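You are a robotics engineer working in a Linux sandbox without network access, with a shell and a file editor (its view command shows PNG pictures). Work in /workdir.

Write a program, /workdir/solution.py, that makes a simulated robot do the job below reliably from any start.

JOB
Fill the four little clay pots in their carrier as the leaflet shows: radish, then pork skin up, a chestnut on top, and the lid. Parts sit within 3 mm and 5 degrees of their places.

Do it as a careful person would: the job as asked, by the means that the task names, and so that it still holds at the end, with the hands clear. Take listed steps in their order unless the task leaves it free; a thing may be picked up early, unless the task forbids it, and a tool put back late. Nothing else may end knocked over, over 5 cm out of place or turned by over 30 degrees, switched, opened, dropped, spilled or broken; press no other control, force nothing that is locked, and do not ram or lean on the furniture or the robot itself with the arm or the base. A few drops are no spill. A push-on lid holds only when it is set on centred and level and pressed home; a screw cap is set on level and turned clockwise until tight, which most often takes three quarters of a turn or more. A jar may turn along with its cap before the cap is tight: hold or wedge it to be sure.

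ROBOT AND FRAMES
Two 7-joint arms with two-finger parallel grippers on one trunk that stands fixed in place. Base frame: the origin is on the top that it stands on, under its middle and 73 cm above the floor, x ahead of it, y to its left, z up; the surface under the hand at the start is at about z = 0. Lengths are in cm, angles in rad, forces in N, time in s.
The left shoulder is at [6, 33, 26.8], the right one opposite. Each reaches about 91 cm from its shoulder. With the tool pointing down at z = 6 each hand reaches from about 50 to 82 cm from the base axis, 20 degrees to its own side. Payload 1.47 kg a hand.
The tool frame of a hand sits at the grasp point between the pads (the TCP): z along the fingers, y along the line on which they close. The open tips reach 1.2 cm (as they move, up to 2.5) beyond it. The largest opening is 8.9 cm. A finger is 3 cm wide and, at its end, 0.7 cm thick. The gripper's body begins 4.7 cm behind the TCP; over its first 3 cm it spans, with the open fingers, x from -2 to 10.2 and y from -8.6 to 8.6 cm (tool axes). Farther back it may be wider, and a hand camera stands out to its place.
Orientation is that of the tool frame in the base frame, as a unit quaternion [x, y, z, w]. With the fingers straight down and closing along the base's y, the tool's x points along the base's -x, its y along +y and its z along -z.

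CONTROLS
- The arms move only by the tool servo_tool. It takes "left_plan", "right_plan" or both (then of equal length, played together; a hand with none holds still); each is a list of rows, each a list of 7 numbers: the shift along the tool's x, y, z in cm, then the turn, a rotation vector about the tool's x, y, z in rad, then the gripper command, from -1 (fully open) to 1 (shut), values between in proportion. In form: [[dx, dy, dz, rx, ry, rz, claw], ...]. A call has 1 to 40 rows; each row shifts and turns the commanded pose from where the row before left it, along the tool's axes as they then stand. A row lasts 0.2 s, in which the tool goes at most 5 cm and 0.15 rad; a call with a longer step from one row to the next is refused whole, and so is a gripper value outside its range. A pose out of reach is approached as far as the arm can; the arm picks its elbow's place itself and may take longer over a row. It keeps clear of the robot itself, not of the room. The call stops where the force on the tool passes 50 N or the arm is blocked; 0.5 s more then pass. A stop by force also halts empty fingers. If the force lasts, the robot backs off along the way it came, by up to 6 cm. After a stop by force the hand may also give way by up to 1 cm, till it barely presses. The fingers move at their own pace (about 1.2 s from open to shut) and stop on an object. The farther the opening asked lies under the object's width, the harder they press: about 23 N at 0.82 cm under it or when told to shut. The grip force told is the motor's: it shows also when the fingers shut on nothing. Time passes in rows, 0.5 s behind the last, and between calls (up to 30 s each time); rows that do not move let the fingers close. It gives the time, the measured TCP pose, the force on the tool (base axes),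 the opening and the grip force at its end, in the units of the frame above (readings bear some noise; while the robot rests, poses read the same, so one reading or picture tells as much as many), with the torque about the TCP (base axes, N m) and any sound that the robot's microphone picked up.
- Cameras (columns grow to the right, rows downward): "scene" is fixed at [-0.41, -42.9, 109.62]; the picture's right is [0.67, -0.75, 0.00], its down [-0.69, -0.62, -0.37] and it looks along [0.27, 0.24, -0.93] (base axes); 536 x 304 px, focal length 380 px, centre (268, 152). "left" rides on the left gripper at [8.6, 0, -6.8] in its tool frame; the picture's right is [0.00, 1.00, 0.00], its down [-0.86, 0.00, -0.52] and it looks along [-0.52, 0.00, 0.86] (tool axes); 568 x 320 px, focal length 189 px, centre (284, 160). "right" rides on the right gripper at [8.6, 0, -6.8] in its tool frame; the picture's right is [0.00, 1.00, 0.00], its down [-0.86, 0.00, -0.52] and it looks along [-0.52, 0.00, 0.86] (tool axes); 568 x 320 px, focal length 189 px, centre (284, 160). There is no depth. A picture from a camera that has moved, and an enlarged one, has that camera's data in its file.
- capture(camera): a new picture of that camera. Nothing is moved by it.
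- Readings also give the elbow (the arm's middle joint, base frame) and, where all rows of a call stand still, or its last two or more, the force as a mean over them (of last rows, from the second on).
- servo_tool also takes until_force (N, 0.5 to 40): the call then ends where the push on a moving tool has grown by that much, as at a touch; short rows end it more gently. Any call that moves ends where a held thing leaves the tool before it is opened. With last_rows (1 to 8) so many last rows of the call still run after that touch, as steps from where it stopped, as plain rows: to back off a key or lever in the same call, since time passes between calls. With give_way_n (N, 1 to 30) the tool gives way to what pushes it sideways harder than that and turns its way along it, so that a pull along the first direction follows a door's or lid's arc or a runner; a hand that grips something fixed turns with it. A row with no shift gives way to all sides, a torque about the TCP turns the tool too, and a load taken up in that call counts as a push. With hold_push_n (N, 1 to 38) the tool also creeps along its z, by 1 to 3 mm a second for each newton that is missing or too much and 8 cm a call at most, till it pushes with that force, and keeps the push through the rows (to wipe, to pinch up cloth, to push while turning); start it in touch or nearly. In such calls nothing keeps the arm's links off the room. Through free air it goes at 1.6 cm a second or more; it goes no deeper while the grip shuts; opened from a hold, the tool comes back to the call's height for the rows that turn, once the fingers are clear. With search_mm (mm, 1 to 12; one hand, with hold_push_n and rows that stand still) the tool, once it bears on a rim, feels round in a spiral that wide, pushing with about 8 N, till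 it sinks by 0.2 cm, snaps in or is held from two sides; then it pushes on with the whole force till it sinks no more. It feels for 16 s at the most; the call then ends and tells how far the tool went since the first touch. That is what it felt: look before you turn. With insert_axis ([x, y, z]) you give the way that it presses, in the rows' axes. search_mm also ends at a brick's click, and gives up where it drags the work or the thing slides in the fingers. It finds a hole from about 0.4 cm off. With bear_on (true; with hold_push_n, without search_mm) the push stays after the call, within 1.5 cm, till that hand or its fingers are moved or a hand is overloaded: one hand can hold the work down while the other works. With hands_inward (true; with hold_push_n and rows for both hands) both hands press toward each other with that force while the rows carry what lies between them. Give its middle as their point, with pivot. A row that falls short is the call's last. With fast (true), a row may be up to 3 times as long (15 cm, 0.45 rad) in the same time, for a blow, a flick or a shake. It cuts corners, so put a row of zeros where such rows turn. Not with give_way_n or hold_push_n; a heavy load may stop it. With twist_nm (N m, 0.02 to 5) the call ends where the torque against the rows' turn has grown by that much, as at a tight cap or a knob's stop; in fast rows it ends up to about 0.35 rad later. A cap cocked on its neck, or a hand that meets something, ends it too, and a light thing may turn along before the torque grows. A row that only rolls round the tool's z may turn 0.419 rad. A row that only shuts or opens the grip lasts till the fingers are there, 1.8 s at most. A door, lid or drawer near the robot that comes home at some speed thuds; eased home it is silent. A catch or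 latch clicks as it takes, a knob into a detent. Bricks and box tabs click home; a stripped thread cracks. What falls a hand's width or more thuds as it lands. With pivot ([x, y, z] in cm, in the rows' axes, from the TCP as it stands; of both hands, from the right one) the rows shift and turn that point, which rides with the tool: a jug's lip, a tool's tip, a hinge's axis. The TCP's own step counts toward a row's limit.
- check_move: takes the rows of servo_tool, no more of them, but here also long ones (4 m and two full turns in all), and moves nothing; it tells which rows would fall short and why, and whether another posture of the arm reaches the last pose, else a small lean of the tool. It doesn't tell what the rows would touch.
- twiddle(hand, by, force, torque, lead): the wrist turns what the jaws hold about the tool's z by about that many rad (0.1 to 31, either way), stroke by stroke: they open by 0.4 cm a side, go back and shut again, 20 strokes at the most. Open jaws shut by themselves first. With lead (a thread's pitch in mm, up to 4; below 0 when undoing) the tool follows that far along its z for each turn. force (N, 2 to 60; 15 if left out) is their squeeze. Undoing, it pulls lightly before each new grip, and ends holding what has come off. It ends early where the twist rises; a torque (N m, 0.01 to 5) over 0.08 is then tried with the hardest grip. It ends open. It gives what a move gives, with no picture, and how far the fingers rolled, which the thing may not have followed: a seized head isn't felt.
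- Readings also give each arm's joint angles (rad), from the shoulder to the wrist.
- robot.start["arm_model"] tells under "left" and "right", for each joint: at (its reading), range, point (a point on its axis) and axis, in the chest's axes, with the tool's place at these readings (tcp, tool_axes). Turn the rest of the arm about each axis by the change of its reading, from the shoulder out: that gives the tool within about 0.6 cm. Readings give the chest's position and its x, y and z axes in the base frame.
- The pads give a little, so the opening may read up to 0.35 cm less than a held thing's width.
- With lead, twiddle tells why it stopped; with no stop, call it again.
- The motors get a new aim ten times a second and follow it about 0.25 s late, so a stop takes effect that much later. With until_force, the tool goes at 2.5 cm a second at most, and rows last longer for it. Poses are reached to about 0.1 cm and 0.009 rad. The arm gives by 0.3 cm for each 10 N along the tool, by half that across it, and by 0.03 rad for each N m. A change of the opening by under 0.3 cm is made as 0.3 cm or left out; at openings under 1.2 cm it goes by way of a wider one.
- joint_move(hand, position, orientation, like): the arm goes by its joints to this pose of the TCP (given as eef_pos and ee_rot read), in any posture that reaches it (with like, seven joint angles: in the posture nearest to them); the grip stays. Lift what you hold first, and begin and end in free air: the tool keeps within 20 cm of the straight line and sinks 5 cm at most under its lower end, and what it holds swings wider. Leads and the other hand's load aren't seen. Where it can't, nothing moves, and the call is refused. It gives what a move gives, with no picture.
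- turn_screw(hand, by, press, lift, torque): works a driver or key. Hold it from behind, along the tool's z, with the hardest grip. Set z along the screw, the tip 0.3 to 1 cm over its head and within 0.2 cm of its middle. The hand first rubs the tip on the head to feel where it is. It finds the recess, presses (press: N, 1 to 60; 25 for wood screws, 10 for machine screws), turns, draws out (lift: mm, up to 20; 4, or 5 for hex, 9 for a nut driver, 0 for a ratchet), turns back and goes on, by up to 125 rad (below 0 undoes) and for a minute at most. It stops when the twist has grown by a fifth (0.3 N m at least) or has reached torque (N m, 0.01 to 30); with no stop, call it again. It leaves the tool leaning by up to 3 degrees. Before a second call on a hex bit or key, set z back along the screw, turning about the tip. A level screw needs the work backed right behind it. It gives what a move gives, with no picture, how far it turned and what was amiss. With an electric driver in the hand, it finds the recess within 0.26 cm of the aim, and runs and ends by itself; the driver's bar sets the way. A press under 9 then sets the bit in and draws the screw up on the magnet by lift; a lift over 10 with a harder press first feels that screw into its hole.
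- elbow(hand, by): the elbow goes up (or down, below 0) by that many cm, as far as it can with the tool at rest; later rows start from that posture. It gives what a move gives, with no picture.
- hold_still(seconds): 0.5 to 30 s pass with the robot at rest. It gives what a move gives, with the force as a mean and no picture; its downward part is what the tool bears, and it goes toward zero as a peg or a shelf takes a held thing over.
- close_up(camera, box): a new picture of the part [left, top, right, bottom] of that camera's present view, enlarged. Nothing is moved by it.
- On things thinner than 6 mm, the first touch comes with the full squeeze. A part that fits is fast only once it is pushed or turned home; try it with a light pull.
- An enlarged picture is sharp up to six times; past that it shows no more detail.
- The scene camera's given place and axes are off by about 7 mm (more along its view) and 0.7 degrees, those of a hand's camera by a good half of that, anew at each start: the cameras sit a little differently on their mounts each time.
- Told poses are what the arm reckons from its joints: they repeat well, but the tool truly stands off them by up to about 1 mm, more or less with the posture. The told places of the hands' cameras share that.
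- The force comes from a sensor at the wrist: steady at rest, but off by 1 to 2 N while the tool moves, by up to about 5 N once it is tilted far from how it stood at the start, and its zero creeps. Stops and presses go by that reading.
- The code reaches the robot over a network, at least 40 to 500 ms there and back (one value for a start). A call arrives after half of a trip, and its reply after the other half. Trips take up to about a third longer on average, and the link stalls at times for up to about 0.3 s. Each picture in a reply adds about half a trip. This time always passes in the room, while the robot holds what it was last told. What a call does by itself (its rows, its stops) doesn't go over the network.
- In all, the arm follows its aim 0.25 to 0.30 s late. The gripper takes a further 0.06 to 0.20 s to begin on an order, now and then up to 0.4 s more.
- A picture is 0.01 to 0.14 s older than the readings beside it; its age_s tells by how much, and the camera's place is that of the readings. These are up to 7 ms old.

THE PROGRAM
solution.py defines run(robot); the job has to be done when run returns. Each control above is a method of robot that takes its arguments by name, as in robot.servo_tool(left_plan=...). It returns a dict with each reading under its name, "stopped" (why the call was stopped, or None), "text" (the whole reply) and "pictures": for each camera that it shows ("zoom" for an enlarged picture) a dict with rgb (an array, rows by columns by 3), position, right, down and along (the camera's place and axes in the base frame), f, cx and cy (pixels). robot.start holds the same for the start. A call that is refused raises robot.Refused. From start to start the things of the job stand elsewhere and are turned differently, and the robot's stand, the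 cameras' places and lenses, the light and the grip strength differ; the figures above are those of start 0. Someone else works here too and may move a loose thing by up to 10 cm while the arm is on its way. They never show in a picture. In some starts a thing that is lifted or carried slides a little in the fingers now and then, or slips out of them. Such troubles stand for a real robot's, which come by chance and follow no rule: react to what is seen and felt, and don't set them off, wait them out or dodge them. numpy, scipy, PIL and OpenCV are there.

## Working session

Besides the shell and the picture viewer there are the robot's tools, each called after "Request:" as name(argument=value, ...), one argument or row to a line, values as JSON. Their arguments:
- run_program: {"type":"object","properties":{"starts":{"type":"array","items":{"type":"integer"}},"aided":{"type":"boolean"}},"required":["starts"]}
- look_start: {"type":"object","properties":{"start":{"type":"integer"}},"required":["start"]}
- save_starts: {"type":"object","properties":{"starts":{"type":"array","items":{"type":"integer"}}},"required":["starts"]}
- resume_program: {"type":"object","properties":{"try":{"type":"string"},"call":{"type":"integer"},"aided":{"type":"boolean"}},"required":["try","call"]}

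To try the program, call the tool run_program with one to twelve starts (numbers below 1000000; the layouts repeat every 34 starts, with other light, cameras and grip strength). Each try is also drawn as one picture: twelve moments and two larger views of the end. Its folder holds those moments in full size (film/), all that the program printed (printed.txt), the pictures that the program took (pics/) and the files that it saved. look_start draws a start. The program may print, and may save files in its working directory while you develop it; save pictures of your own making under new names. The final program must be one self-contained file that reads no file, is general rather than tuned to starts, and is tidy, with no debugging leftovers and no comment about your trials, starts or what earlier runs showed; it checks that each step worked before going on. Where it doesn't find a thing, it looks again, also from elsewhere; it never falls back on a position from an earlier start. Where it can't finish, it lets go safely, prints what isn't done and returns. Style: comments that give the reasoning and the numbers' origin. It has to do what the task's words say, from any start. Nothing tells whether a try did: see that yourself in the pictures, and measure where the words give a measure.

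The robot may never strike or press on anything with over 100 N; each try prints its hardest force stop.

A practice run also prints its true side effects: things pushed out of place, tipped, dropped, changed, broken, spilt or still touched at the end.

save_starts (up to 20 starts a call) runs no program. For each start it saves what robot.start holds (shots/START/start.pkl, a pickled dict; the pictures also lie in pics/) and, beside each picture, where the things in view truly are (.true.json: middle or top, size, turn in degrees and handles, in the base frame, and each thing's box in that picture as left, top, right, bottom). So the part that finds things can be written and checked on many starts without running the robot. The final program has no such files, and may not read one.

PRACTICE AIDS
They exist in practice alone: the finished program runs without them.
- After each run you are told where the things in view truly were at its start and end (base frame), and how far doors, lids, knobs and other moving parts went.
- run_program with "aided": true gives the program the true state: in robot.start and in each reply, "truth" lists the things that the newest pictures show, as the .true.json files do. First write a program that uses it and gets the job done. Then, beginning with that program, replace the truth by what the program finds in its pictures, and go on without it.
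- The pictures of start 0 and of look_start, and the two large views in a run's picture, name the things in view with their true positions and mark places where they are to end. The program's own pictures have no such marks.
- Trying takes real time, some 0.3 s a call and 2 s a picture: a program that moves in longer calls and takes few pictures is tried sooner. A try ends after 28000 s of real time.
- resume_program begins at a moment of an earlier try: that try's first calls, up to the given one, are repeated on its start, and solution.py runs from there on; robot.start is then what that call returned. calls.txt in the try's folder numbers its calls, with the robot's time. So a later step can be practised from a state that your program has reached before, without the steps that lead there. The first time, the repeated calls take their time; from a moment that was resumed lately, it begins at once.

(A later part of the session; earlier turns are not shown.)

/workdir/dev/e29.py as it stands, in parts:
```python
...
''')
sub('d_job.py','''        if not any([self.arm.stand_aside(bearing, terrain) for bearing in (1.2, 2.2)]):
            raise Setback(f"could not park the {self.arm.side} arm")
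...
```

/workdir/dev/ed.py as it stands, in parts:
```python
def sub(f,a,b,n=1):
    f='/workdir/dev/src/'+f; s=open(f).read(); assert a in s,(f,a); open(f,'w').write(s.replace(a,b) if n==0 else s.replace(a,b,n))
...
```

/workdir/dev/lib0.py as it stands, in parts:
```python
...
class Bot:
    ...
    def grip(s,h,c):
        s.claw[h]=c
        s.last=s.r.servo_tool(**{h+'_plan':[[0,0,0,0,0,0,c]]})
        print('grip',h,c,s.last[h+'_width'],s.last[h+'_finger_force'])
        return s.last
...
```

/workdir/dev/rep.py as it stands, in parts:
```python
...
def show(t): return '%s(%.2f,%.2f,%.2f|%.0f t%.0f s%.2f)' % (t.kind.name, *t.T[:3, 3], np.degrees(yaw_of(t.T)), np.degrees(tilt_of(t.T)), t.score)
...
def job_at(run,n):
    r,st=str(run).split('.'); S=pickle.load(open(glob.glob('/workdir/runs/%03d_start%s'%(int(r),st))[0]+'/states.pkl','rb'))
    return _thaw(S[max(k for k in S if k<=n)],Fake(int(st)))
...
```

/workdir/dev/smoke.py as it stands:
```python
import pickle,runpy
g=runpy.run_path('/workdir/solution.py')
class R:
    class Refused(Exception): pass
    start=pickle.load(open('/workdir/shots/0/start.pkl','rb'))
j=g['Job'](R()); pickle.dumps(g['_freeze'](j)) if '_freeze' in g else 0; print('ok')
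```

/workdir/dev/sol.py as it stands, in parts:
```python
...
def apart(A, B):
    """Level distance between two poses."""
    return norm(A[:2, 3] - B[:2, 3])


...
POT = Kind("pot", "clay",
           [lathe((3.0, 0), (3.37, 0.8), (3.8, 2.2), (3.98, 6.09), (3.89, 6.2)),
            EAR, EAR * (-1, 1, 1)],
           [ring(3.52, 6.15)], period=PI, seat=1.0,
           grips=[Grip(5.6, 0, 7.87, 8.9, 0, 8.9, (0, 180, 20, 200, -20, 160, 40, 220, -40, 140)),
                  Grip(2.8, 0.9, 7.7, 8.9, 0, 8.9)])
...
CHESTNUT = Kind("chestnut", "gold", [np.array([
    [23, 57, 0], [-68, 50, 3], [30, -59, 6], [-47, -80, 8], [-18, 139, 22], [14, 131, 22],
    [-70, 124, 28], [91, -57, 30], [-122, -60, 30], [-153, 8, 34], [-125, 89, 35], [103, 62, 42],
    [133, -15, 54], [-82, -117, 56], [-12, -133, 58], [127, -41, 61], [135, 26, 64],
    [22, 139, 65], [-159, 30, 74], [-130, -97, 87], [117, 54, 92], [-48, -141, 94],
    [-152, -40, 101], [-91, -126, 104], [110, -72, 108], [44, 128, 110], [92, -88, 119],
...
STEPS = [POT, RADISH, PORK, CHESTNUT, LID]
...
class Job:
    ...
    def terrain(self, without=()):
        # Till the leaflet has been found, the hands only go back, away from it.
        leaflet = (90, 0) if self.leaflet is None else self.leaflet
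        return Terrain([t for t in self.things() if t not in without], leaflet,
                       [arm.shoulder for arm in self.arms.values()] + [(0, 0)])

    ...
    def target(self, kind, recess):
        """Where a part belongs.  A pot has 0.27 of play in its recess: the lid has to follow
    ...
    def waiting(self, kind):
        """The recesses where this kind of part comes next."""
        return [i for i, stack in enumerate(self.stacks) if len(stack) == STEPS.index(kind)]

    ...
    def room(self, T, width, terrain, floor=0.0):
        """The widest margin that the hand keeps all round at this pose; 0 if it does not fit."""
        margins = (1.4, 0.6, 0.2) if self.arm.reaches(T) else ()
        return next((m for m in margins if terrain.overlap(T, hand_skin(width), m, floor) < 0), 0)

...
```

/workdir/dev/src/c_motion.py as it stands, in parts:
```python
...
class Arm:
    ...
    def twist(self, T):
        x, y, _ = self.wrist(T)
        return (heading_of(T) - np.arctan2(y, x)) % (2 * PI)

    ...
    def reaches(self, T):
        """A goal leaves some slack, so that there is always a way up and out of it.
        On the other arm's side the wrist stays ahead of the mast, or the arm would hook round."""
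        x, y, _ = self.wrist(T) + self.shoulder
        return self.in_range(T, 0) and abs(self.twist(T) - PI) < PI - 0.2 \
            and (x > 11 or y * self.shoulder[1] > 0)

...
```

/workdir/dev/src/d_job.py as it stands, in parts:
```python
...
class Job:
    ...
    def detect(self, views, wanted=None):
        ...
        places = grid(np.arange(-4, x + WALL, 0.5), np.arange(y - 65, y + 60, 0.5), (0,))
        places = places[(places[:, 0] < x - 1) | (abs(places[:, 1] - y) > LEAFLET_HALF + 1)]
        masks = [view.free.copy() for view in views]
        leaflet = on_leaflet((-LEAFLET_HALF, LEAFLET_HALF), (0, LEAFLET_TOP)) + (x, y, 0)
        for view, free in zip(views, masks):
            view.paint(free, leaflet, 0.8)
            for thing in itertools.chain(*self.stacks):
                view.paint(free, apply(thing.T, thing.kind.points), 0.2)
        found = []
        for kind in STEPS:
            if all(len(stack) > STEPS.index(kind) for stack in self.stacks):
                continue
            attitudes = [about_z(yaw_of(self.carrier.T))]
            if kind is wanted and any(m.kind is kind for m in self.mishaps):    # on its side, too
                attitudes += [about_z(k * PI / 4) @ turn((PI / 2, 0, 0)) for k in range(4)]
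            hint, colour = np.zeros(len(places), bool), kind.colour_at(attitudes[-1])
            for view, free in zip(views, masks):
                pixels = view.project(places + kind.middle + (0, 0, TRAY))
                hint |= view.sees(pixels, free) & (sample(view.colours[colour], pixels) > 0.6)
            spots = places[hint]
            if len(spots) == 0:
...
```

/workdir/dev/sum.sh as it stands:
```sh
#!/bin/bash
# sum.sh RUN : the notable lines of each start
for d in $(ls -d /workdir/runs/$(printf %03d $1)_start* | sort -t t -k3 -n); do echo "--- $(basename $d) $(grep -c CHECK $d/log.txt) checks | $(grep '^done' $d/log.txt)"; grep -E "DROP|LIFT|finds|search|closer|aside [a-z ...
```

```bash
cd /workdir/dev; ./sum.sh 58 14
```

```text
--- 058_start87 0 checks | done [5, 5, 5, 5] time 965.1
--- 058_start88 0 checks | done [5, 5, 5, 5] time 949.8
--- 058_start89 0 checks | done [5, 5, 5, 5] time 1191.6
SETBACK 91 Trying again: the pot does not lie as it seemed to
search pot(37.00,13.98,0.00|-95 t0 s0.86) pot(36.81,13.90,0.03|-175 t0 s0.82) 728
closer pot(36.80,13.89,0.04|-175 t0 s0.81) 1106
--- 058_start90 0 checks | done [5, 5, 5, 5] time 1491.4
slip at [31.1 22.2  5.9] 0.56 1.9 stopped in row 5 (left hand): the held thing left the tool; the commanded pose is now the measur
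SETBACK 179 Trying again: the pot slipped out of the fingers
search pot(32.00,21.15,0.00|-95 t0 s0.78) pot(31.91,21.21,0.08|-142 t0 s0.74) 711
closer pot(31.90,21.22,0.08|-148 t0 s0.80) 1090
placed radish(19.67,-14.04,1.60|-95 t0 s1.00) shift 0.18 yaw 0.0 CORRECT
slip at [42.9 -1.6  3.4] 3.96 0.1 stopped in row 11 (left hand): the held thing left the tool; the commanded pose is now the measu
SETBACK 321 Trying again: the radish slipped out of the fingers
search radish(43.50,5.15,0.48|-95 t0 s0.86) radish(43.32,4.90,0.58|40 t2 s0.91) 216
closer radish(43.31,4.91,0.58|48 t0 s0.89) 324
placed chestnut(30.72,-4.62,5.70|-98 t0 s0.95) shift 0.08 yaw 3.1 CORRECT
--- 058_start91 0 checks | done [5, 5, 5, 5] time 1466.7
placed radish(27.34,-15.38,1.60|-90 t0 s1.00) shift 0.19 yaw 0.0 CORRECT
placed radish(37.82,-15.29,1.60|-90 t0 s1.00) shift 0.24 yaw 0.0 CORRECT
slip at [36.5  8.9  3.5] 3.93 0.1 stopped in row 13 (left hand): the held thing left the tool; the commanded pose is now the measu
SETBACK 337 Trying again: the radish slipped out of the fingers
search radish(41.50,13.48,0.00|-90 t0 s0.73) radish(41.47,13.12,0.08|-158 t2 s0.92) 216
closer radish(41.47,13.13,0.08|-152 t1 s0.90) 324
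placed radish(27.38,-4.92,1.60|-90 t0 s1.00) shift 0.21 yaw 0.0 CORRECT
placed radish(37.80,-5.16,1.60|-90 t0 s1.00) shift 0.35 yaw 0.0 CORRECT
SETBACK 569 Trying again: found no way to take the chestnut
SETBACK 579 Trying again: found no way to look at the chestnut
placed chestnut(27.31,-5.01,5.70|-91 t0 s0.95) shift 0.17 yaw 0.9 CORRECT
aside chestnut(34.15,-49.33,0.48|-42 t0 s0.88) pitch 0.00 [26.         11.87503816  0.        ]
slip at [29.3 10.8  4.2] 2.25 0.1 stopped in row 17 (right hand): the held thing left the tool; the commanded pose is now the meas
SETBACK 681 Trying again: the chestnut slipped out of the fingers
--- 058_start92 0 checks | done [5, 5, 5, 5] time 1536.5
placed radish(24.80,-14.59,1.60|-96 t0 s1.00) shift 0.35 yaw 0.0 CORRECT
placed radish(35.85,-5.47,1.60|-96 t0 s1.00) shift 0.18 yaw 0.0 CORRECT
SETBACK 684 Trying again: the lid does not lie as it seemed to
search lid(18.50,-37.05,0.00|-96 t0 s0.72) lid(18.79,-36.70,0.10|126 t0 s0.72) 473
closer lid(18.79,-36.69,0.10|116 t0 s0.74) 712
--- 058_start93 1 checks | done [5, 5, 5, 5] time 1169.6
SETBACK 147 Trying again: the pot does not lie as it seemed to
search pot(11.00,8.05,0.00|-88 t0 s0.73) pot(10.74,7.84,0.08|41 t0 s0.80) 738
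closer pot(10.74,7.85,0.08|41 t0 s0.80) 1100
--- 058_start96 0 checks | done [5, 5, 5, 5] time 1084.6
placed chestnut(31.76,-19.75,5.70|-78 t0 s0.96) shift 0.18 yaw 2.6 CORRECT
placed lid(21.56,-21.43,7.00|-82 t4 s0.84) shift 0.20 yaw 0.0 CORRECT
--- 058_start99 0 checks | done [5, 5, 5, 5] time 1545.5
placed radish(25.22,-24.84,1.60|-89 t0 s1.00) shift 0.24 yaw 0.0 CORRECT
SETBACK 319 Trying again: the radish does not lie as it seemed to
search radish(47.50,-3.41,0.48|-89 t0 s0.81) radish(47.80,-3.45,0.59|-43 t1 s0.95) 216
closer radish(47.80,-3.46,0.59|-51 t1 s0.91) 324
slip at [32.3 -4.5  7. ] 4.02 0.1 stopped in row 14 (left hand): the held thing left the tool; the commanded pose is now the measu
SETBACK 357 Trying again: the radish slipped out of the fingers
search radish(37.00,-2.91,0.00|-89 t0 s0.73) radish(36.81,-3.13,0.09|136 t2 s0.90) 216
closer radish(36.82,-3.13,0.09|137 t1 s0.87) 324
placed radish(35.76,-14.57,1.60|-89 t0 s1.00) shift 0.19 yaw 0.0 CORRECT
placed radish(35.77,-14.53,1.60|-89 t0 s1.00) shift 0.18 yaw 0.0 CORRECT
SETBACK 600 Trying again: found no way to take the chestnut
SETBACK 610 Trying again: found no way to look at the chestnut
aside chestnut(31.16,-62.70,0.48|21 t0 s0.87) pitch 0.18 [26.         2.2793934  0.       ]
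search chestnut(26.00,2.09,0.00|-89 t0 s0.65) chestnut(26.04,2.24,-0.02|138 t3 s0.85) 216
--- 058_start100 2 checks | done [5, 5, 5, 5] time 1085.3
--- 058_start102 1 checks | done [5, 5, 5, 5] time 1085.3
placed radish(24.62,-24.13,1.60|-93 t0 s1.00) shift 0.19 yaw 0.0 CORRECT
--- 058_start131 0 checks | done [5, 5, 5, 5] time 1042.2
SETBACK 91 Trying again: the pot does not lie as it seemed to
search pot(32.00,3.78,0.00|-85 t0 s0.81) pot(31.92,3.77,0.06|-180 t0 s0.77) 728
closer pot(31.90,3.76,0.06|-180 t0 s0.78) 1099
placed radish(21.26,-25.29,1.60|-85 t0 s1.00) shift 0.18 yaw 0.0 CORRECT
placed chestnut(20.61,-14.74,5.70|-85 t0 s0.94) shift 0.19 yaw 0.1 CORRECT
placed lid(21.65,-25.18,6.96|-86 t5 s0.74) shift 0.15 yaw 0.0 CORRECT
```

```bash
cd /workdir/dev; grep -n -B6 -A12 "SETBACK 569" ../runs/058_start91/log.txt | cut -c1-170; echo; grep -n -B4 -A3 "SETBACK 600" ../runs/058_start99/log.txt | cut -c1-170; grep -A12 "SETBACK 681" ../runs/058_start91/log.txt | cut -c1-150; grep -c "no way to take" ../runs/05[028]*/log.txt | grep -v ':0'
```

```text
221-potoff 3 0.02 -0.0
222-placed pork(37.51,-15.23,3.10|-90 t0 s0.96) shift 0.10 yaw 0.0 
223-== chestnut 560 853.2
224-stays 0.60
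225-examine chestnut(34.00,-49.52,0.48|-90 t0 s0.99) chestnut(34.15,-49.31,0.56|-40 t0 s0.88)
226-   match 0.97 floor 0.08
227:SETBACK 569 Trying again: found no way to take the chestnut
228-== chestnut 569 863.1
229-aside right -1.2 [-0.7 -0.1 -0.5  1.8 -0.1  1.4  2.2]
230-   now [-1.2 -0.1 -0.   1.8  0.   1.4  2.1]
231-aside right -2.2 [-1.6 -0.1 -0.6  1.8 -0.1  1.4  2.2]
232-   now [-2.1 -0.1 -0.1  1.8 -0.   1.4  2.1]
233-stays 0.63
234-SETBACK 579 Trying again: found no way to look at the chestnut
235-== chestnut 579 888.2
236-aside left 1.2 [-1.3 -0.1  0.1  1.8  0.   1.4  0.8]
237-   now [-1.3 -0.1  0.1  1.8  0.   1.4  0.8]
238-aside left 2.2 [-1.7 -0.1 -0.4  1.8 -0.   1.4  0.8]
239-   now [-2.  -0.1 -0.2  1.8 -0.   1.4  0.8]

226-== chestnut 591 932.2
227-stays 0.59
228-examine chestnut(31.00,-62.91,0.48|-89 t0 s0.81) chestnut(31.15,-62.70,0.44|20 t0 s0.83)
229-   match 0.98 floor -0.04
230:SETBACK 600 Trying again: found no way to take the chestnut
231-== chestnut 600 942.9
232-aside right -1.2 [-0.8 -0.1 -0.4  1.8 -0.   1.4  1.5]
233-   now [-1.  -0.1 -0.2  1.8 -0.   1.4  1.5]
SETBACK 681 Trying again: the chestnut slipped out of the fingers
aside right -0.9 [ 1.  -1.  -1.1  1.7 -0.9  1.9  0.3]
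   now [-0.8 -0.1 -0.1  1.8 -0.   1.4 -0.4]
search chestnut(31.50,8.98,0.00|-90 t0 s0.79) chestnut(31.56,9.37,-0.08|47 t2 s0.84) 216
closer chestnut(31.56,9.37,-0.09|46 t1 s0.84) 324
== chestnut 709 1120.4
stays 0.67
examine chestnut(31.56,9.37,-0.09|46 t0 s0.81) chestnut(31.57,9.35,-0.09|47 t0 s0.89)
   match 0.91 floor -0.09
gripped chestnut 2.61 4.2 at [31.61  9.31  2.77]
held chestnut [ 0.12 -0.    0.04] score 0.84
stays 0.66
touch False [-0.03  0.02  0.05]
../runs/050_start201/log.txt:1
../runs/050_start205/log.txt:1
../runs/050_start209/log.txt:1
../runs/058_start91/log.txt:1
../runs/058_start99/log.txt:1
```

```bash
cd /workdir/dev; cat > t44.py <<'E'
from rep import *
for run,n in (('58.91',569),('58.99',600)):
    j=job_at(run,n)
    print(run,[len(s) for s in j.stacks],j.arm.side,[show(t) for t in j.loose])
    d=j.duds[-1][0]; th=[t for t in j.loose if t.kind is CHESTNUT and apart(t.T,d.T)<1.5][0]
    arm=j.arm; grip=CHESTNUT.grips[0]
    ter=j.terrain([th])
    for yaw in grip.yaws:
        hold=grip.hold(yaw,0); T=th.T@hold
        out=[]
        for r in j.waiting(CHESTNUT):
            tg=j.target(CHESTNUT,r); G=tg@hold
            out.append((r,round(arm.twist(G),2),bool(arm.reaches(G)),j.room(G,grip.release,j.terrain([th]+j.stacks[r]))))
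        print('  yaw',yaw,'twist %.2f'%arm.twist(T),arm.reaches(T),'room',j.room(T,grip.opening,ter),out)
E
python3 t44.py
```

```text
58.91 [3, 3, 3, 3] right ['lid(19.00,-28.52,0.00|-90 t0 s0.86)', 'lid(56.50,-39.52,0.00|-90 t0 s0.83)', 'lid(33.00,-35.52,0.00|-90 t0 s0.75)', 'chestnut(39.50,46.48,0.00|-90 t0 s0.98)', 'chestnut(47.50,44.48,0.00|-90 t0 s0.98)', 'lid(34.00,-61.52,0.00|-90 t0 s0.69)', 'pork(16.00,-71.02,0.00|-90 t0 s0.86)', 'chestnut(40.00,-49.52,0.48|-90 t0 s0.88)', 'pork(32.00,43.98,0.00|-90 t0 s0.83)', 'chestnut(47.00,47.48,0.00|-90 t0 s0.87)', 'chestnut(28.00,-49.52,0.48|-90 t0 s0.83)', 'chestnut(46.00,-49.52,0.48|-90 t0 s0.79)', 'chestnut(40.50,43.98,0.00|-90 t0 s0.71)', 'chestnut(43.50,42.48,0.00|-90 t0 s0.69)', 'radish(30.00,-55.52,0.00|-90 t0 s0.52)', 'radish(31.00,-48.52,0.00|-90 t0 s0.47)', 'radish(65.00,-74.02,0.00|-90 t0 s0.44)', 'radish(57.00,-65.52,0.00|-90 t0 s0.40)', 'chestnut(34.15,-49.31,0.48|-40 t0 s0.88)']
  yaw -45 twist 5.32 True room 0 [(0, np.float64(3.42), True, 1.4), (1, np.float64(3.23), True, 1.4), (2, np.float64(3.2), True, 1.4), (3, np.float64(3.0), True, 1.4)]
  yaw 135 twist 2.18 True room 0 [(0, np.float64(0.27), True, 1.4), (1, np.float64(0.09), False, 0), (2, np.float64(0.06), False, 0), (3, np.float64(6.14), False, 0)]
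  yaw 18.5 twist 0.14 False room 0 [(0, np.float64(4.52), True, 1.4), (1, np.float64(4.34), True, 1.4), (2, np.float64(4.31), True, 1.4), (3, np.float64(4.11), True, 1.4)]
  yaw 198.5 twist 3.29 True room 0 [(0, np.float64(1.38), True, 1.4), (1, np.float64(1.2), True, 1.4), (2, np.float64(1.17), True, 1.4), (3, np.float64(0.97), True, 1.4)]
  yaw -81 twist 4.69 True room 0 [(0, np.float64(2.79), True, 1.4), (1, np.float64(2.6), True, 1.4), (2, np.float64(2.57), True, 1.4), (3, np.float64(2.37), True, 1.4)]
  yaw 99 twist 1.55 True room 0 [(0, np.float64(5.93), True, 1.4), (1, np.float64(5.74), True, 1.4), (2, np.float64(5.71), True, 1.4), (3, np.float64(5.52), True, 1.4)]
58.99 [3, 3, 3, 3] right ['lid(21.50,-38.41,0.00|-89 t0 s0.84)', 'lid(45.50,-51.41,0.00|-89 t0 s0.80)', 'lid(33.00,-51.91,0.00|-89 t0 s0.75)', 'lid(36.00,-38.91,0.00|-89 t0 s0.75)', 'lid(29.50,-90.41,0.00|-89 t0 s0.62)', 'lid(17.50,-83.41,0.00|-89 t0 s0.60)', 'chestnut(19.50,-64.91,0.48|-89 t0 s0.80)', 'chestnut(25.00,-63.91,0.48|-89 t0 s0.76)', 'radish(34.00,-61.41,0.00|-89 t0 s0.58)', 'pork(25.00,-81.91,0.00|-89 t0 s0.52)', 'radish(39.50,-61.41,0.00|-89 t0 s0.47)', 'radish(37.00,-75.41,0.48|-89 t0 s0.42)', 'chestnut(37.50,-9.41,2.00|-89 t0 s0.42)', 'chestnut(31.15,-62.70,0.48|20 t0 s0.83)']
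  yaw -45 twist 0.43 True room 0 [(0, np.float64(3.68), True, 1.4), (1, np.float64(3.55), True, 1.4), (2, np.float64(3.38), True, 1.4), (3, np.float64(3.18), True, 1.4)]
  yaw 135 twist 3.58 True room 0 [(0, np.float64(0.53), True, 1.4), (1, np.float64(0.41), True, 1.4), (2, np.float64(0.24), True, 1.4), (3, np.float64(0.04), False, 0)]
  yaw 18.5 twist 1.54 True room 0 [(0, np.float64(4.78), True, 1.4), (1, np.float64(4.66), True, 1.4), (2, np.float64(4.49), True, 1.4), (3, np.float64(4.29), True, 1.4)]
  yaw 198.5 twist 4.68 True room 0 [(0, np.float64(1.64), True, 1.4), (1, np.float64(1.52), True, 1.4), (2, np.float64(1.35), True, 1.4), (3, np.float64(1.14), True, 1.4)]
  yaw -81 twist 6.09 False room 0 [(0, np.float64(3.05), True, 1.4), (1, np.float64(2.92), True, 1.4), (2, np.float64(2.76), True, 1.4), (3, np.float64(2.55), True, 1.4)]
  yaw 99 twist 2.95 True room 0 [(0, np.float64(6.19), False, 0), (1, np.float64(6.06), True, 1.4), (2, np.float64(5.9), True, 1.4), (3, np.float64(5.69), True, 1.4)]
```

```bash
cd /workdir/dev; cat > e31.py <<'E'
from ed import *
sub('d_job.py','''        found = []
        for kind in STEPS:
            if all(len(stack) > STEPS.index(kind) for stack in self.stacks):
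                continue
            attitudes''','''        found, kinds = [], STEPS[min(map(len, self.stacks)):]
        # Once a food is all in, what looked like it was gloss, or else is too low to matter.
        self.loose = [thing for thing in self.loose if thing.kind in kinds + [POT]]
        for kind in kinds:
            attitudes''')
E
PYTHONPATH=. python3 e31.py; awk 'length>100 && !/# DBG$/' src/*.py; ./build.sh dev; python3 smoke.py
```

```text
ok
```

Request:
run_program(
  starts=[103,104,105,106,107,108,109,110,111,112,125,133],
)

```text
start 103: the program ran to its end; ended at 1256 s after 808 calls; force stops 0; side effects: none; picture: runs/059_start103/film.png
truly, at the start (base frame, cm): bamboo carrier middle [28.2, -9.5, 1.0], turned -93.0 degrees; little clay pot middle [25.3, 8.7, 3.1], turned -9.0 degrees; radish round middle [48.0, 23.3, 1.3], turned -90.0 degrees; braised pork square middle [47.2, -11.0, 1.8], turned -85.0 degrees; glazed chestnut middle [23.9, -53.5, 1.4], turned -91.0 degrees; little clay lid middle [20.6, -27.7, 1.9], turned -87.0 degrees; little clay pot middle [24.6, 23.6, 3.1], turned -164.0 degrees; radish round middle [48.0, 16.1, 1.3], turned -90.0 degrees; braised pork square middle [47.3, -17.6, 1.8], turned -95.0 degrees; glazed chestnut middle [29.8, -53.7, 1.4], turned -41.0 degrees; little clay lid middle [25.2, -40.0, 1.9], turned -11.0 degrees; little clay pot middle [37.2, 9.3, 3.1], turned -1.0 degrees; radish round middle [48.0, 8.9, 1.3], turned -90.0 degrees; braised pork square middle [47.4, -24.2, 1.8], turned -87.0 degrees; glazed chestnut middle [35.8, -53.7, 1.4], turned 9.0 degrees; little clay lid middle [36.9, -27.0, 1.9], turned -87.0 degrees
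truly, at the end (base frame, cm): bamboo carrier middle [28.2, -9.5, 1.0], turned -93.0 degrees; little clay pot middle [33.2, -15.0, 4.1], turned 87.0 degrees; braised pork square middle [23.3, -4.1, 4.4], turned -93.0 degrees; little clay lid middle [33.6, -4.6, 8.5], turned -53.0 degrees; little clay pot middle [33.7, -4.6, 4.1], turned -94.0 degrees; braised pork square middle [22.7, -14.3, 4.4], turned -93.0 degrees; little clay lid middle [33.3, -15.0, 8.5], turned 42.0 degrees; little clay pot middle [22.7, -14.4, 4.1], turned -93.0 degrees; radish round middle [33.2, -15.1, 2.4], turned -106.0 degrees; braised pork square middle [33.7, -4.6, 4.4], turned -93.0 degrees; glazed chestnut middle [22.6, -14.3, 6.6], turned -94.0 degrees; little clay lid middle [23.4, -4.1, 8.5], turned -39.0 degrees; little clay pot middle [23.3, -4.1, 4.1], turned -93.0 degrees; radish round middle [22.7, -14.4, 2.4], turned -126.0 degrees; braised pork square middle [33.3, -15.0, 4.4], turned -93.0 degrees; glazed chestnut middle [33.2, -15.0, 6.6], turned -92.0 degrees
done [5, 5, 5, 5] time 1255.5 | real 1652 s

start 104: the program ran to its end; ended at 1070 s after 671 calls; force stops 0; side effects: none; picture: runs/059_start104/film.png
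truly, at the start (base frame, cm): bamboo carrier middle [30.8, -21.0, 1.0], turned -95.0 degrees; little clay pot middle [18.8, -1.4, 3.1], turned 20.0 degrees; radish round middle [48.0, 13.3, 1.3], turned -90.0 degrees; braised pork square middle [49.3, -19.6, 1.8], turned -86.0 degrees; glazed chestnut middle [25.9, -59.6, 1.4], turned -90.0 degrees; little clay lid middle [21.5, -41.2, 1.9], turned -95.0 degrees; little clay pot middle [12.5, 16.5, 3.1], turned 138.0 degrees; radish round middle [48.0, 6.1, 1.3], turned -90.0 degrees; braised pork square middle [49.3, -26.2, 1.8], turned -96.0 degrees; glazed chestnut middle [31.9, -59.7, 1.4], turned -40.0 degrees; little clay lid middle [34.8, -69.2, 1.9], turned -16.0 degrees; little clay pot middle [33.6, -2.3, 3.1], turned -6.0 degrees; radish round middle [48.0, -1.1, 1.3], turned -90.0 degrees; braised pork square middle [49.3, -32.8, 1.8], turned -88.0 degrees; glazed chestnut middle [37.9, -59.6, 1.4], turned 10.0 degrees; little clay lid middle [36.6, -38.4, 1.9], turned -89.0 degrees
truly, at the end (base frame, cm): bamboo carrier middle [30.8, -21.0, 1.0], turned -95.0 degrees; little clay pot middle [35.5, -26.5, 4.1], turned 85.0 degrees; radish round middle [36.4, -16.2, 2.4], turned -123.0 degrees; braised pork square middle [25.2, -25.7, 4.4], turned -95.0 degrees; little clay lid middle [36.5, -16.3, 8.5], turned -45.0 degrees; little clay pot middle [36.5, -16.3, 4.1], turned 85.0 degrees; radish round middle [26.1, -15.5, 2.4], turned -123.0 degrees; braised pork square middle [26.1, -15.4, 4.4], turned -95.0 degrees; little clay lid middle [35.6, -26.5, 8.5], turned 47.0 degrees; little clay pot middle [25.2, -25.7, 4.1], turned -95.0 degrees; radish round middle [35.5, -26.7, 2.4], turned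 -114.0 degrees; little clay lid middle [26.2, -15.4, 8.5], turned -38.0 degrees; little clay pot middle [26.1, -15.4, 4.1], turned 85.0 degrees; radish round middle [25.2, -25.7, 2.4], turned -115.0 degrees; little clay lid middle [25.3, -25.7, 8.5], turned 47.0 degrees
done [5, 5, 5, 5] time 1069.7 | real 1463 s

start 105: the program ran to its end; ended at 1224 s after 794 calls; force stops 0; side effects: none; picture: runs/059_start105/film.png
truly, at the start (base frame, cm): bamboo carrier middle [28.7, -21.0, 1.0], turned -86.0 degrees; little clay pot middle [23.3, -1.0, 3.1], turned 14.0 degrees; radish round middle [48.0, 13.3, 1.3], turned -90.0 degrees; braised pork square middle [48.3, -20.7, 1.8], turned -89.0 degrees; glazed chestnut middle [23.4, -62.6, 1.4], turned -91.0 degrees; little clay lid middle [31.3, -50.5, 1.9], turned 106.0 degrees; radish round middle [48.0, 6.1, 1.3], turned -90.0 degrees; braised pork square middle [47.9, -27.3, 1.8], turned -99.0 degrees; glazed chestnut middle [29.3, -62.8, 1.4], turned -41.0 degrees; little clay lid middle [12.5, -46.9, 1.9], turned -69.0 degrees; little clay pot middle [36.2, -1.9, 3.1], turned -6.0 degrees; radish round middle [48.0, -1.1, 1.3], turned -90.0 degrees; braised pork square middle [47.5, -33.9, 1.8], turned -91.0 degrees; glazed chestnut middle [35.3, -62.8, 1.4], turned 9.0 degrees; little clay lid middle [33.3, -38.5, 1.9], turned -80.0 degrees; little clay pot middle [35.0, 12.1, 3.1], turned 6.0 degrees
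truly, at the end (base frame, cm): bamboo carrier middle [28.7, -21.0, 1.0], turned -86.0 degrees; little clay pot middle [34.2, -25.8, 4.1], turned -86.0 degrees; radish round middle [34.2, -25.7, 2.4], turned -128.0 degrees; little clay lid middle [33.5, -15.4, 8.5], turned 173.0 degrees; little clay pot middle [33.4, -15.4, 4.1], turned 94.0 degrees; radish round middle [33.5, -15.5, 2.4], turned -121.0 degrees; little clay lid middle [34.2, -25.7, 8.5], turned 3.0 degrees; little clay pot middle [23.8, -26.5, 4.1], turned -87.0 degrees; little clay lid middle [23.1, -16.1, 8.5], turned -25.0 degrees; little clay pot middle [23.1, -16.1, 4.1], turned -86.0 degrees; little clay lid middle [23.8, -26.4, 8.5], turned -152.0 degrees
done [5, 5, 5, 5] time 1224.3 | real 1728 s

start 106: the program ran to its end; ended at 1166 s after 666 calls; force stops 0; side effects: none; picture: runs/059_start106/film.png
truly, at the start (base frame, cm): bamboo carrier middle [31.1, -9.8, 1.0], turned -89.0 degrees; little clay pot middle [21.9, 8.0, 3.1], turned -12.0 degrees; radish round middle [48.0, 23.3, 1.3], turned -90.0 degrees; braised pork square middle [48.6, -10.3, 1.8], turned -90.0 degrees; glazed chestnut middle [28.6, -54.5, 1.4], turned -89.0 degrees; little clay lid middle [17.9, -32.8, 1.9], turned -84.0 degrees; little clay pot middle [21.0, 19.7, 3.1], turned -100.0 degrees; radish round middle [48.0, 16.1, 1.3], turned -90.0 degrees; braised pork square middle [48.2, -16.9, 1.8], turned -100.0 degrees; glazed chestnut middle [34.6, -54.5, 1.4], turned -39.0 degrees; little clay lid middle [29.1, -42.0, 1.9], turned -94.0 degrees; little clay pot middle [35.0, 13.8, 3.1], turned -6.0 degrees; radish round middle [48.0, 8.9, 1.3], turned -90.0 degrees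; braised pork square middle [47.7, -23.5, 1.8], turned -92.0 degrees; glazed chestnut middle [40.5, -54.3, 1.4], turned 11.0 degrees; little clay lid middle [34.9, -26.7, 1.9], turned -83.0 degrees
truly, at the end (base frame, cm): bamboo carrier middle [31.1, -9.8, 1.0], turned -89.0 degrees; little clay pot middle [36.5, -14.9, 4.1], turned 91.0 degrees; radish round middle [36.3, -4.6, 2.4], turned -129.0 degrees; braised pork square middle [25.9, -4.6, 4.4], turned -89.0 degrees; little clay lid middle [36.3, -4.5, 8.5], turned -25.0 degrees; little clay pot middle [36.3, -4.5, 4.1], turned -89.0 degrees; radish round middle [25.9, -4.7, 2.4], turned -130.0 degrees; braised pork square middle [26.0, -15.1, 4.4], turned -89.0 degrees; little clay lid middle [36.5, -14.9, 8.5], turned -42.0 degrees; little clay pot middle [26.0, -15.2, 4.1], turned -89.0 degrees; radish round middle [36.5, -14.9, 2.4], turned -119.0 degrees; little clay lid middle [25.9, -4.6, 8.5], turned -40.0 degrees; little clay pot middle [25.9, -4.7, 4.1], turned 91.0 degrees; radish round middle [26.1, -15.2, 2.4], turned -120.0 degrees; little clay lid middle [26.0, -15.2, 8.5], turned 144.0 degrees
done [5, 5, 5, 5] time 1165.8 | real 1439 s

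start 107: the program ran to its end; ended at 1555 s after 929 calls; force stops 0; side effects: none; picture: runs/059_start107/film.png
truly, at the start (base frame, cm): bamboo carrier middle [23.8, -14.5, 1.0], turned -84.0 degrees; little clay pot middle [16.2, 6.3, 3.1], turned -14.0 degrees; radish round middle [43.0, 18.3, 1.3], turned -90.0 degrees; braised pork square middle [43.8, -16.1, 1.8], turned -87.0 degrees; glazed chestnut middle [20.4, -57.5, 1.4], turned -98.0 degrees; little clay lid middle [20.1, -33.9, 1.9], turned -76.0 degrees; little clay pot middle [4.2, 17.7, 3.1], turned -92.0 degrees; radish round middle [43.0, 11.1, 1.3], turned -90.0 degrees; braised pork square middle [43.6, -22.7, 1.8], turned -97.0 degrees; glazed chestnut middle [26.3, -58.4, 1.4], turned -48.0 degrees; little clay lid middle [19.5, -47.4, 1.9], turned -94.0 degrees; little clay pot middle [31.1, 3.6, 3.1], turned 1.0 degrees; radish round middle [43.0, 3.9, 1.3], turned -90.0 degrees; braised pork square middle [43.4, -29.3, 1.8], turned -89.0 degrees; glazed chestnut middle [32.2, -59.1, 1.4], turned 2.0 degrees; little clay lid middle [33.8, -32.5, 1.9], turned -95.0 degrees
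truly, at the end (base frame, cm): bamboo carrier middle [23.8, -14.5, 1.0], turned -84.0 degrees; little clay pot middle [29.5, -19.2, 4.1], turned -83.0 degrees; radish round middle [28.5, -8.8, 2.4], turned -128.0 degrees; braised pork square middle [18.1, -9.9, 4.4], turned -83.0 degrees; little clay lid middle [28.5, -8.8, 8.5], turned -29.0 degrees; little clay pot middle [28.5, -8.8, 4.1], turned 96.0 degrees; radish round middle [29.4, -19.1, 2.4], turned -123.0 degrees; braised pork square middle [19.2, -20.4, 4.4], turned 6.0 degrees; little clay lid middle [29.6, -19.3, 8.5], turned -23.0 degrees; little clay pot middle [19.2, -20.3, 4.1], turned 96.0 degrees; radish round middle [18.0, -9.9, 2.4], turned -124.0 degrees; braised pork square middle [28.5, -8.8, 4.4], turned -84.0 degrees; little clay lid middle [18.1, -10.0, 8.5], turned -34.0 degrees; little clay pot middle [18.0, -9.9, 4.1], turned 96.0 degrees; little clay lid middle [19.3, -20.4, 8.5], turned -17.0 degrees; red cake box right front ear middle [5.2, -82.6, 0.2], turned to -0.0 degrees (shut 90.0, open 0.0)
truly, parts that move: red cake box right front ear turns from 90 (shut) to 0 (open) degrees: -0 at the start, -0 to -0 on the way, -0 at the end
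done [5, 5, 5, 5] time 1555.0 | real 2236 s

start 108: the program ran to its end; ended at 1057 s after 763 calls; force stops 0; side effects: none; picture: runs/059_start108/film.png
truly, at the start (base frame, cm): bamboo carrier middle [32.3, -20.0, 1.0], turned -90.0 degrees; little clay pot middle [22.7, -0.1, 3.1], turned -33.0 degrees; radish round middle [48.0, 13.3, 1.3], turned -90.0 degrees; braised pork square middle [49.3, -19.6, 1.8], turned -86.0 degrees; glazed chestnut middle [33.0, -60.4, 1.4], turned -107.0 degrees; little clay lid middle [20.6, -36.9, 1.9], turned -103.0 degrees; little clay pot middle [22.6, 15.5, 3.1], turned 137.0 degrees; radish round middle [48.0, 6.1, 1.3], turned -90.0 degrees; braised pork square middle [49.3, -26.2, 1.8], turned -96.0 degrees; glazed chestnut middle [38.7, -62.2, 1.4], turned -57.0 degrees; little clay lid middle [8.7, -48.8, 1.9], turned -25.0 degrees; little clay pot middle [36.1, 0.0, 3.1], turned -8.0 degrees; radish round middle [48.0, -1.1, 1.3], turned -90.0 degrees; braised pork square middle [49.3, -32.8, 1.8], turned -88.0 degrees; glazed chestnut middle [44.4, -63.9, 1.4], turned -7.0 degrees; little clay lid middle [32.1, -37.5, 1.9], turned -75.0 degrees
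truly, at the end (base frame, cm): bamboo carrier middle [32.3, -20.0, 1.0], turned -90.0 degrees; little clay pot middle [37.5, -25.3, 4.1], turned -91.0 degrees; radish round middle [37.5, -14.9, 2.4], turned -125.0 degrees; braised pork square middle [27.1, -25.2, 4.4], turned -90.0 degrees; little clay lid middle [27.0, -14.9, 8.5], turned -58.0 degrees; little clay pot middle [37.6, -14.8, 4.1], turned 90.0 degrees; radish round middle [27.0, -14.8, 2.4], turned -120.0 degrees; braised pork square middle [27.0, -14.9, 4.4], turned -90.0 degrees; little clay lid middle [37.4, -25.2, 8.5], turned 74.0 degrees; little clay pot middle [27.1, -25.2, 4.1], turned -90.0 degrees; radish round middle [37.5, -25.3, 2.4], turned -116.0 degrees; braised pork square middle [37.6, -14.8, 4.4], turned -89.0 degrees; little clay lid middle [37.5, -14.8, 8.5], turned -35.0 degrees; little clay pot middle [27.0, -14.9, 4.1], turned -90.0 degrees; little clay lid middle [27.1, -25.2, 8.5], turned -38.0 degrees
done [5, 5, 5, 5] time 1057.2 | real 1522 s

start 109: the program ran to its end; ended at 1066 s after 689 calls; force stops 0; side effects: none; picture: runs/059_start109/film.png
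truly, at the start (base frame, cm): bamboo carrier middle [27.6, 11.2, 1.0], turned -93.0 degrees; little clay pot middle [21.7, 29.1, 3.1], turned -9.0 degrees; radish round middle [48.0, 43.3, 1.3], turned -90.0 degrees; braised pork square middle [47.9, 7.9, 1.8], turned -84.0 degrees; glazed chestnut middle [25.3, -34.5, 1.4], turned -85.0 degrees; little clay lid middle [24.2, -7.6, 1.9], turned -102.0 degrees; little clay pot middle [24.3, 41.3, 3.1], turned 16.0 degrees; radish round middle [48.0, 36.1, 1.3], turned -90.0 degrees; braised pork square middle [48.2, 1.3, 1.8], turned -94.0 degrees; glazed chestnut middle [31.2, -34.1, 1.4], turned -35.0 degrees; little clay lid middle [37.6, -21.3, 1.9], turned -81.0 degrees; little clay pot middle [37.7, 31.7, 3.1], turned 5.0 degrees; radish round middle [48.0, 28.9, 1.3], turned -90.0 degrees; braised pork square middle [48.4, -5.3, 1.8], turned -86.0 degrees; glazed chestnut middle [37.1, -33.5, 1.4], turned 15.0 degrees; little clay lid middle [37.4, -8.0, 1.9], turned -77.0 degrees
truly, at the end (base frame, cm): bamboo carrier middle [27.6, 11.2, 1.0], turned -93.0 degrees; little clay pot middle [32.4, 5.8, 4.1], turned -93.0 degrees; radish round middle [33.0, 16.1, 2.4], turned -134.0 degrees; braised pork square middle [22.5, 16.5, 4.4], turned -3.0 degrees; little clay lid middle [33.0, 16.1, 8.5], turned -95.0 degrees; little clay pot middle [33.0, 16.2, 4.1], turned -93.0 degrees; radish round middle [32.4, 5.8, 2.4], turned -140.0 degrees; braised pork square middle [22.2, 6.2, 4.4], turned -93.0 degrees; little clay lid middle [22.2, 6.3, 8.5], turned -34.0 degrees; little clay pot middle [22.2, 6.2, 4.1], turned -93.0 degrees; radish round middle [22.6, 16.6, 2.4], turned -130.0 degrees; little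 clay lid middle [22.5, 16.5, 8.5], turned -43.0 degrees; little clay pot middle [22.6, 16.5, 4.1], turned -93.0 degrees; little clay lid middle [32.4, 5.8, 8.5], turned -15.0 degrees
done [5, 5, 5, 5] time 1066.3 | real 1415 s

start 110: the program ran to its end; ended at 970 s after 700 calls; force stops 0; side effects: none; picture: runs/059_start110/film.png
truly, at the start (base frame, cm): bamboo carrier middle [31.8, -18.7, 1.0], turned -89.0 degrees; little clay pot middle [24.4, 1.1, 3.1], turned -15.0 degrees; radish round middle [48.0, 13.3, 1.3], turned -90.0 degrees; braised pork square middle [49.3, -19.6, 1.8], turned -86.0 degrees; glazed chestnut middle [23.8, -65.4, 1.4], turned -78.0 degrees; little clay lid middle [20.5, -45.2, 1.9], turned 37.0 degrees; little clay pot middle [14.9, 15.1, 3.1], turned -146.0 degrees; radish round middle [48.0, 6.1, 1.3], turned -90.0 degrees; braised pork square middle [49.3, -26.2, 1.8], turned -96.0 degrees; glazed chestnut middle [29.7, -64.3, 1.4], turned -28.0 degrees; little clay lid middle [36.4, -49.0, 1.9], turned -67.0 degrees; little clay pot middle [37.0, -0.8, 3.1], turned -11.0 degrees; radish round middle [48.0, -1.1, 1.3], turned -90.0 degrees; braised pork square middle [49.3, -32.8, 1.8], turned -88.0 degrees; glazed chestnut middle [35.5, -63.0, 1.4], turned 22.0 degrees; little clay lid middle [38.1, -35.3, 1.9], turned -92.0 degrees
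truly, at the end (base frame, cm): bamboo carrier middle [31.8, -18.7, 1.0], turned -89.0 degrees; little clay pot middle [37.1, -23.8, 4.1], turned -89.0 degrees; radish round middle [36.9, -13.5, 2.4], turned -119.0 degrees; braised pork square middle [26.5, -13.6, 4.4], turned -88.0 degrees; little clay lid middle [36.8, -13.4, 8.5], turned 112.0 degrees; little clay pot middle [36.9, -13.4, 4.1], turned -89.0 degrees; radish round middle [26.5, -13.6, 2.4], turned -123.0 degrees; little clay lid middle [26.7, -24.1, 8.5], turned -16.0 degrees; little clay pot middle [26.7, -24.0, 4.1], turned -88.0 degrees; radish round middle [37.1, -23.9, 2.4], turned -112.0 degrees; little clay lid middle [26.5, -13.6, 8.5], turned -44.0 degrees; little clay pot middle [26.5, -13.6, 4.1], turned 91.0 degrees; radish round middle [26.7, -24.1, 2.4], turned -116.0 degrees; little clay lid middle [37.1, -23.8, 8.5], turned -9.0 degrees
done [5, 5, 5, 5] time 969.6 | real 1302 s

start 111: the program ran to its end; ended at 1019 s after 650 calls; force stops 0; side effects: none; picture: runs/059_start111/film.png
truly, at the start (base frame, cm): bamboo carrier middle [31.8, -11.7, 1.0], turned -90.0 degrees; radish round middle [48.0, 23.3, 1.3], turned -90.0 degrees; braised pork square middle [49.3, -9.6, 1.8], turned -86.0 degrees; glazed chestnut middle [28.1, -54.7, 1.4], turned -84.0 degrees; little clay lid middle [22.8, -29.5, 1.9], turned -89.0 degrees; little clay pot middle [18.8, 18.2, 3.1], turned -167.0 degrees; radish round middle [48.0, 16.1, 1.3], turned -90.0 degrees; braised pork square middle [49.3, -16.2, 1.8], turned -96.0 degrees; glazed chestnut middle [34.0, -54.2, 1.4], turned -34.0 degrees; little clay lid middle [29.7, -40.4, 1.9], turned -69.0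 degrees; little clay pot middle [31.1, 5.9, 3.1], turned -1.0 degrees; radish round middle [48.0, 8.9, 1.3], turned -90.0 degrees; braised pork square middle [49.3, -22.8, 1.8], turned -88.0 degrees; glazed chestnut middle [40.0, -53.5, 1.4], turned 16.0 degrees; little clay lid middle [38.3, -28.4, 1.9], turned -84.0 degrees; little clay pot middle [31.4, 16.0, 3.1], turned 3.0 degrees
truly, at the end (base frame, cm): bamboo carrier middle [31.8, -11.7, 1.0], turned -90.0 degrees; little clay pot middle [26.6, -16.9, 4.1], turned -90.0 degrees; radish round middle [37.1, -6.4, 2.4], turned -129.0 degrees; braised pork square middle [26.7, -16.8, 4.4], turned -90.0 degrees; little clay lid middle [37.1, -6.3, 8.5], turned -71.0 degrees; little clay pot middle [26.6, -6.5, 4.1], turned -90.0 degrees; radish round middle [26.5, -6.6, 2.4], turned -132.0 degrees; braised pork square middle [26.6, -6.5, 4.4], turned -90.0 degrees; little clay lid middle [37.0, -16.9, 8.5], turned -25.0 degrees; little clay pot middle [37.0, -16.9, 4.1], turned 90.0 degrees; radish round middle [37.0, -16.9, 2.4], turned -115.0 degrees; braised pork square middle [37.1, -6.3, 4.4], turned -90.0 degrees; little clay lid middle [26.6, -6.4, 8.5], turned -41.0 degrees; little clay pot middle [37.1, -6.4, 4.1], turned -90.0 degrees; radish round middle [26.7, -16.8, 2.4], turned -119.0 degrees; little clay lid middle [26.7, -16.8, 8.5], turned -145.0 degrees
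done [5, 5, 5, 5] time 1018.8 | real 1355 s

start 112: the program ran to its end; ended at 1273 s after 661 calls; force stops 0; side effects: none; picture: runs/059_start112/film.png
truly, at the start (base frame, cm): bamboo carrier middle [29.6, -18.9, 1.0], turned -88.0 degrees; little clay pot middle [21.9, -1.1, 3.1], turned -7.0 degrees; radish round middle [48.0, 13.3, 1.3], turned -90.0 degrees; braised pork square middle [49.3, -19.6, 1.8], turned -86.0 degrees; glazed chestnut middle [30.4, -61.9, 1.4], turned -95.0 degrees; little clay lid middle [20.6, -38.7, 1.9], turned -73.0 degrees; radish round middle [48.0, 6.1, 1.3], turned -90.0 degrees; braised pork square middle [49.3, -26.2, 1.8], turned -96.0 degrees; glazed chestnut middle [36.4, -62.5, 1.4], turned -45.0 degrees; little clay lid middle [4.8, -47.6, 1.9], turned -91.0 degrees; little clay pot middle [37.1, -1.7, 3.1], turned -3.0 degrees; radish round middle [48.0, -1.1, 1.3], turned -90.0 degrees; braised pork square middle [49.3, -32.8, 1.8], turned -88.0 degrees; glazed chestnut middle [42.3, -63.0, 1.4], turned 5.0 degrees; little clay lid middle [35.5, -47.5, 1.9], turned -161.0 degrees; little clay pot middle [37.6, 11.2, 3.1], turned 1.0 degrees
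truly, at the end (base frame, cm): bamboo carrier middle [29.6, -18.9, 1.0], turned -88.0 degrees; little clay pot middle [34.9, -24.0, 4.1], turned -88.0 degrees; radish round middle [34.7, -13.6, 2.4], turned -120.0 degrees; braised pork square middle [24.3, -13.9, 4.4], turned -88.0 degrees; little clay lid middle [34.6, -13.5, 8.5], turned -31.0 degrees; little clay pot middle [34.6, -13.6, 4.1], turned -88.0 degrees; radish round middle [35.0, -24.0, 2.4], turned -118.0 degrees; braised pork square middle [24.6, -24.4, 4.4], turned -88.0 degrees; little clay lid middle [34.9, -23.9, 8.5], turned 12.0 degrees; little clay pot middle [24.6, -24.4, 4.1], turned -88.0 degrees; radish round middle [24.2, -14.0, 2.4], turned -121.0 degrees; braised pork square middle [34.6, -13.5, 4.4], turned -88.0 degrees; little clay lid middle [24.2, -13.9, 8.5], turned -89.0 degrees; little clay pot middle [24.3, -14.0, 4.1], turned -88.0 degrees; little clay lid middle [24.7, -24.3, 8.5], turned 146.0 degrees
done [5, 5, 5, 5] time 1272.8 | real 1585 s

start 125: the program ran to its end; ended at 988 s after 703 calls; force stops 0; side effects: none; picture: runs/059_start125/film.png
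truly, at the start (base frame, cm): bamboo carrier middle [32.3, -10.0, 1.0], turned -90.0 degrees; little clay pot middle [18.5, 7.8, 3.1], turned 5.0 degrees; radish round middle [48.0, 23.3, 1.3], turned -90.0 degrees; braised pork square middle [49.3, -9.6, 1.8], turned -86.0 degrees; little clay lid middle [19.1, -28.4, 1.9], turned -75.0 degrees; little clay pot middle [16.7, 23.0, 3.1], turned -164.0 degrees; radish round middle [48.0, 16.1, 1.3], turned -90.0 degrees; braised pork square middle [49.3, -16.2, 1.8], turned -96.0 degrees; glazed chestnut middle [34.1, -49.2, 1.4], turned -40.0 degrees; little clay lid middle [33.9, -61.1, 1.9], turned -98.0 degrees; little clay pot middle [33.4, 8.0, 3.1], turned 2.0 degrees; radish round middle [48.0, 8.9, 1.3], turned -90.0 degrees; braised pork square middle [49.3, -22.8, 1.8], turned -88.0 degrees; glazed chestnut middle [40.1, -49.1, 1.4], turned 10.0 degrees; little clay lid middle [32.4, -36.2, 1.9], turned -111.0 degrees; little clay pot middle [29.3, 18.2, 3.1], turned 2.0 degrees
truly, at the end (base frame, cm): bamboo carrier middle [32.3, -10.0, 1.0], turned -90.0 degrees; little clay pot middle [37.5, -15.1, 4.1], turned 90.0 degrees; radish round middle [37.5, -4.8, 2.4], turned -131.0 degrees; braised pork square middle [27.0, -15.2, 4.4], turned -90.0 degrees; little clay lid middle [37.4, -4.8, 8.5], turned -51.0 degrees; little clay pot middle [27.1, -4.8, 4.1], turned -90.0 degrees; radish round middle [27.1, -4.9, 2.4], turned -122.0 degrees; braised pork square middle [27.0, -4.8, 4.4], turned -90.0 degrees; little clay lid middle [37.4, -15.1, 8.5], turned -23.0 degrees; little clay pot middle [27.0, -15.3, 4.1], turned -90.0 degrees; radish round middle [37.6, -15.0, 2.4], turned -115.0 degrees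; braised pork square middle [37.4, -4.9, 4.4], turned -90.0 degrees; little clay lid middle [27.0, -4.9, 8.5], turned -51.0 degrees; little clay pot middle [37.4, -4.8, 4.1], turned 90.0 degrees; braised pork square middle [37.4, -15.1, 4.4], turned -89.0 degrees; little clay lid middle [27.1, -15.2, 8.5], turned 144.0 degrees
done [5, 5, 5, 5] time 987.5 | real 1309 s

start 133: the program ran to its end; ended at 949 s after 659 calls; force stops 0; side effects: none; picture: runs/059_start133/film.png
truly, at the start (base frame, cm): bamboo carrier middle [30.5, -19.7, 1.0], turned -89.0 degrees; little clay pot middle [18.8, -1.7, 3.1], turned 20.0 degrees; radish round middle [48.0, 13.3, 1.3], turned -90.0 degrees; braised pork square middle [48.3, -19.3, 1.8], turned -86.0 degrees; glazed chestnut middle [19.4, -64.9, 1.4], turned -80.0 degrees; little clay lid middle [21.4, -38.3, 1.9], turned -82.0 degrees; little clay pot middle [13.8, 16.2, 3.1], turned 19.0 degrees; radish round middle [48.0, 6.1, 1.3], turned -90.0 degrees; braised pork square middle [48.4, -25.9, 1.8], turned -96.0 degrees; glazed chestnut middle [25.3, -63.9, 1.4], turned -30.0 degrees; little clay lid middle [32.9, -51.1, 1.9], turned -97.0 degrees; little clay pot middle [36.6, -1.0, 3.1], turned 7.0 degrees; radish round middle [48.0, -1.1, 1.3], turned -90.0 degrees; braised pork square middle [48.4, -32.5, 1.8], turned -88.0 degrees; glazed chestnut middle [31.1, -62.7, 1.4], turned 20.0 degrees; little clay lid middle [36.1, -38.7, 1.9], turned -93.0 degrees
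truly, at the end (base frame, cm): bamboo carrier middle [30.5, -19.7, 1.0], turned -89.0 degrees; little clay pot middle [35.8, -24.8, 4.1], turned 91.0 degrees; radish round middle [35.7, -14.4, 2.4], turned -121.0 degrees; braised pork square middle [25.2, -14.6, 4.4], turned -89.0 degrees; little clay lid middle [35.7, -14.4, 8.5], turned -23.0 degrees; little clay pot middle [35.7, -14.4, 4.1], turned 91.0 degrees; radish round middle [25.3, -14.6, 2.4], turned -126.0 degrees; little clay lid middle [25.5, -25.0, 8.5], turned -41.0 degrees; little clay pot middle [25.5, -25.0, 4.1], turned 91.0 degrees; radish round middle [35.8, -24.8, 2.4], turned -113.0 degrees; little clay pot middle [25.2, -14.6, 4.1], turned -89.0 degrees; radish round middle [25.6, -25.0, 2.4], turned -117.0 degrees; little clay lid middle [35.9, -24.8, 8.5], turned 56.0 degrees
done [5, 5, 5, 5] time 949.4 | real 1289 s
```

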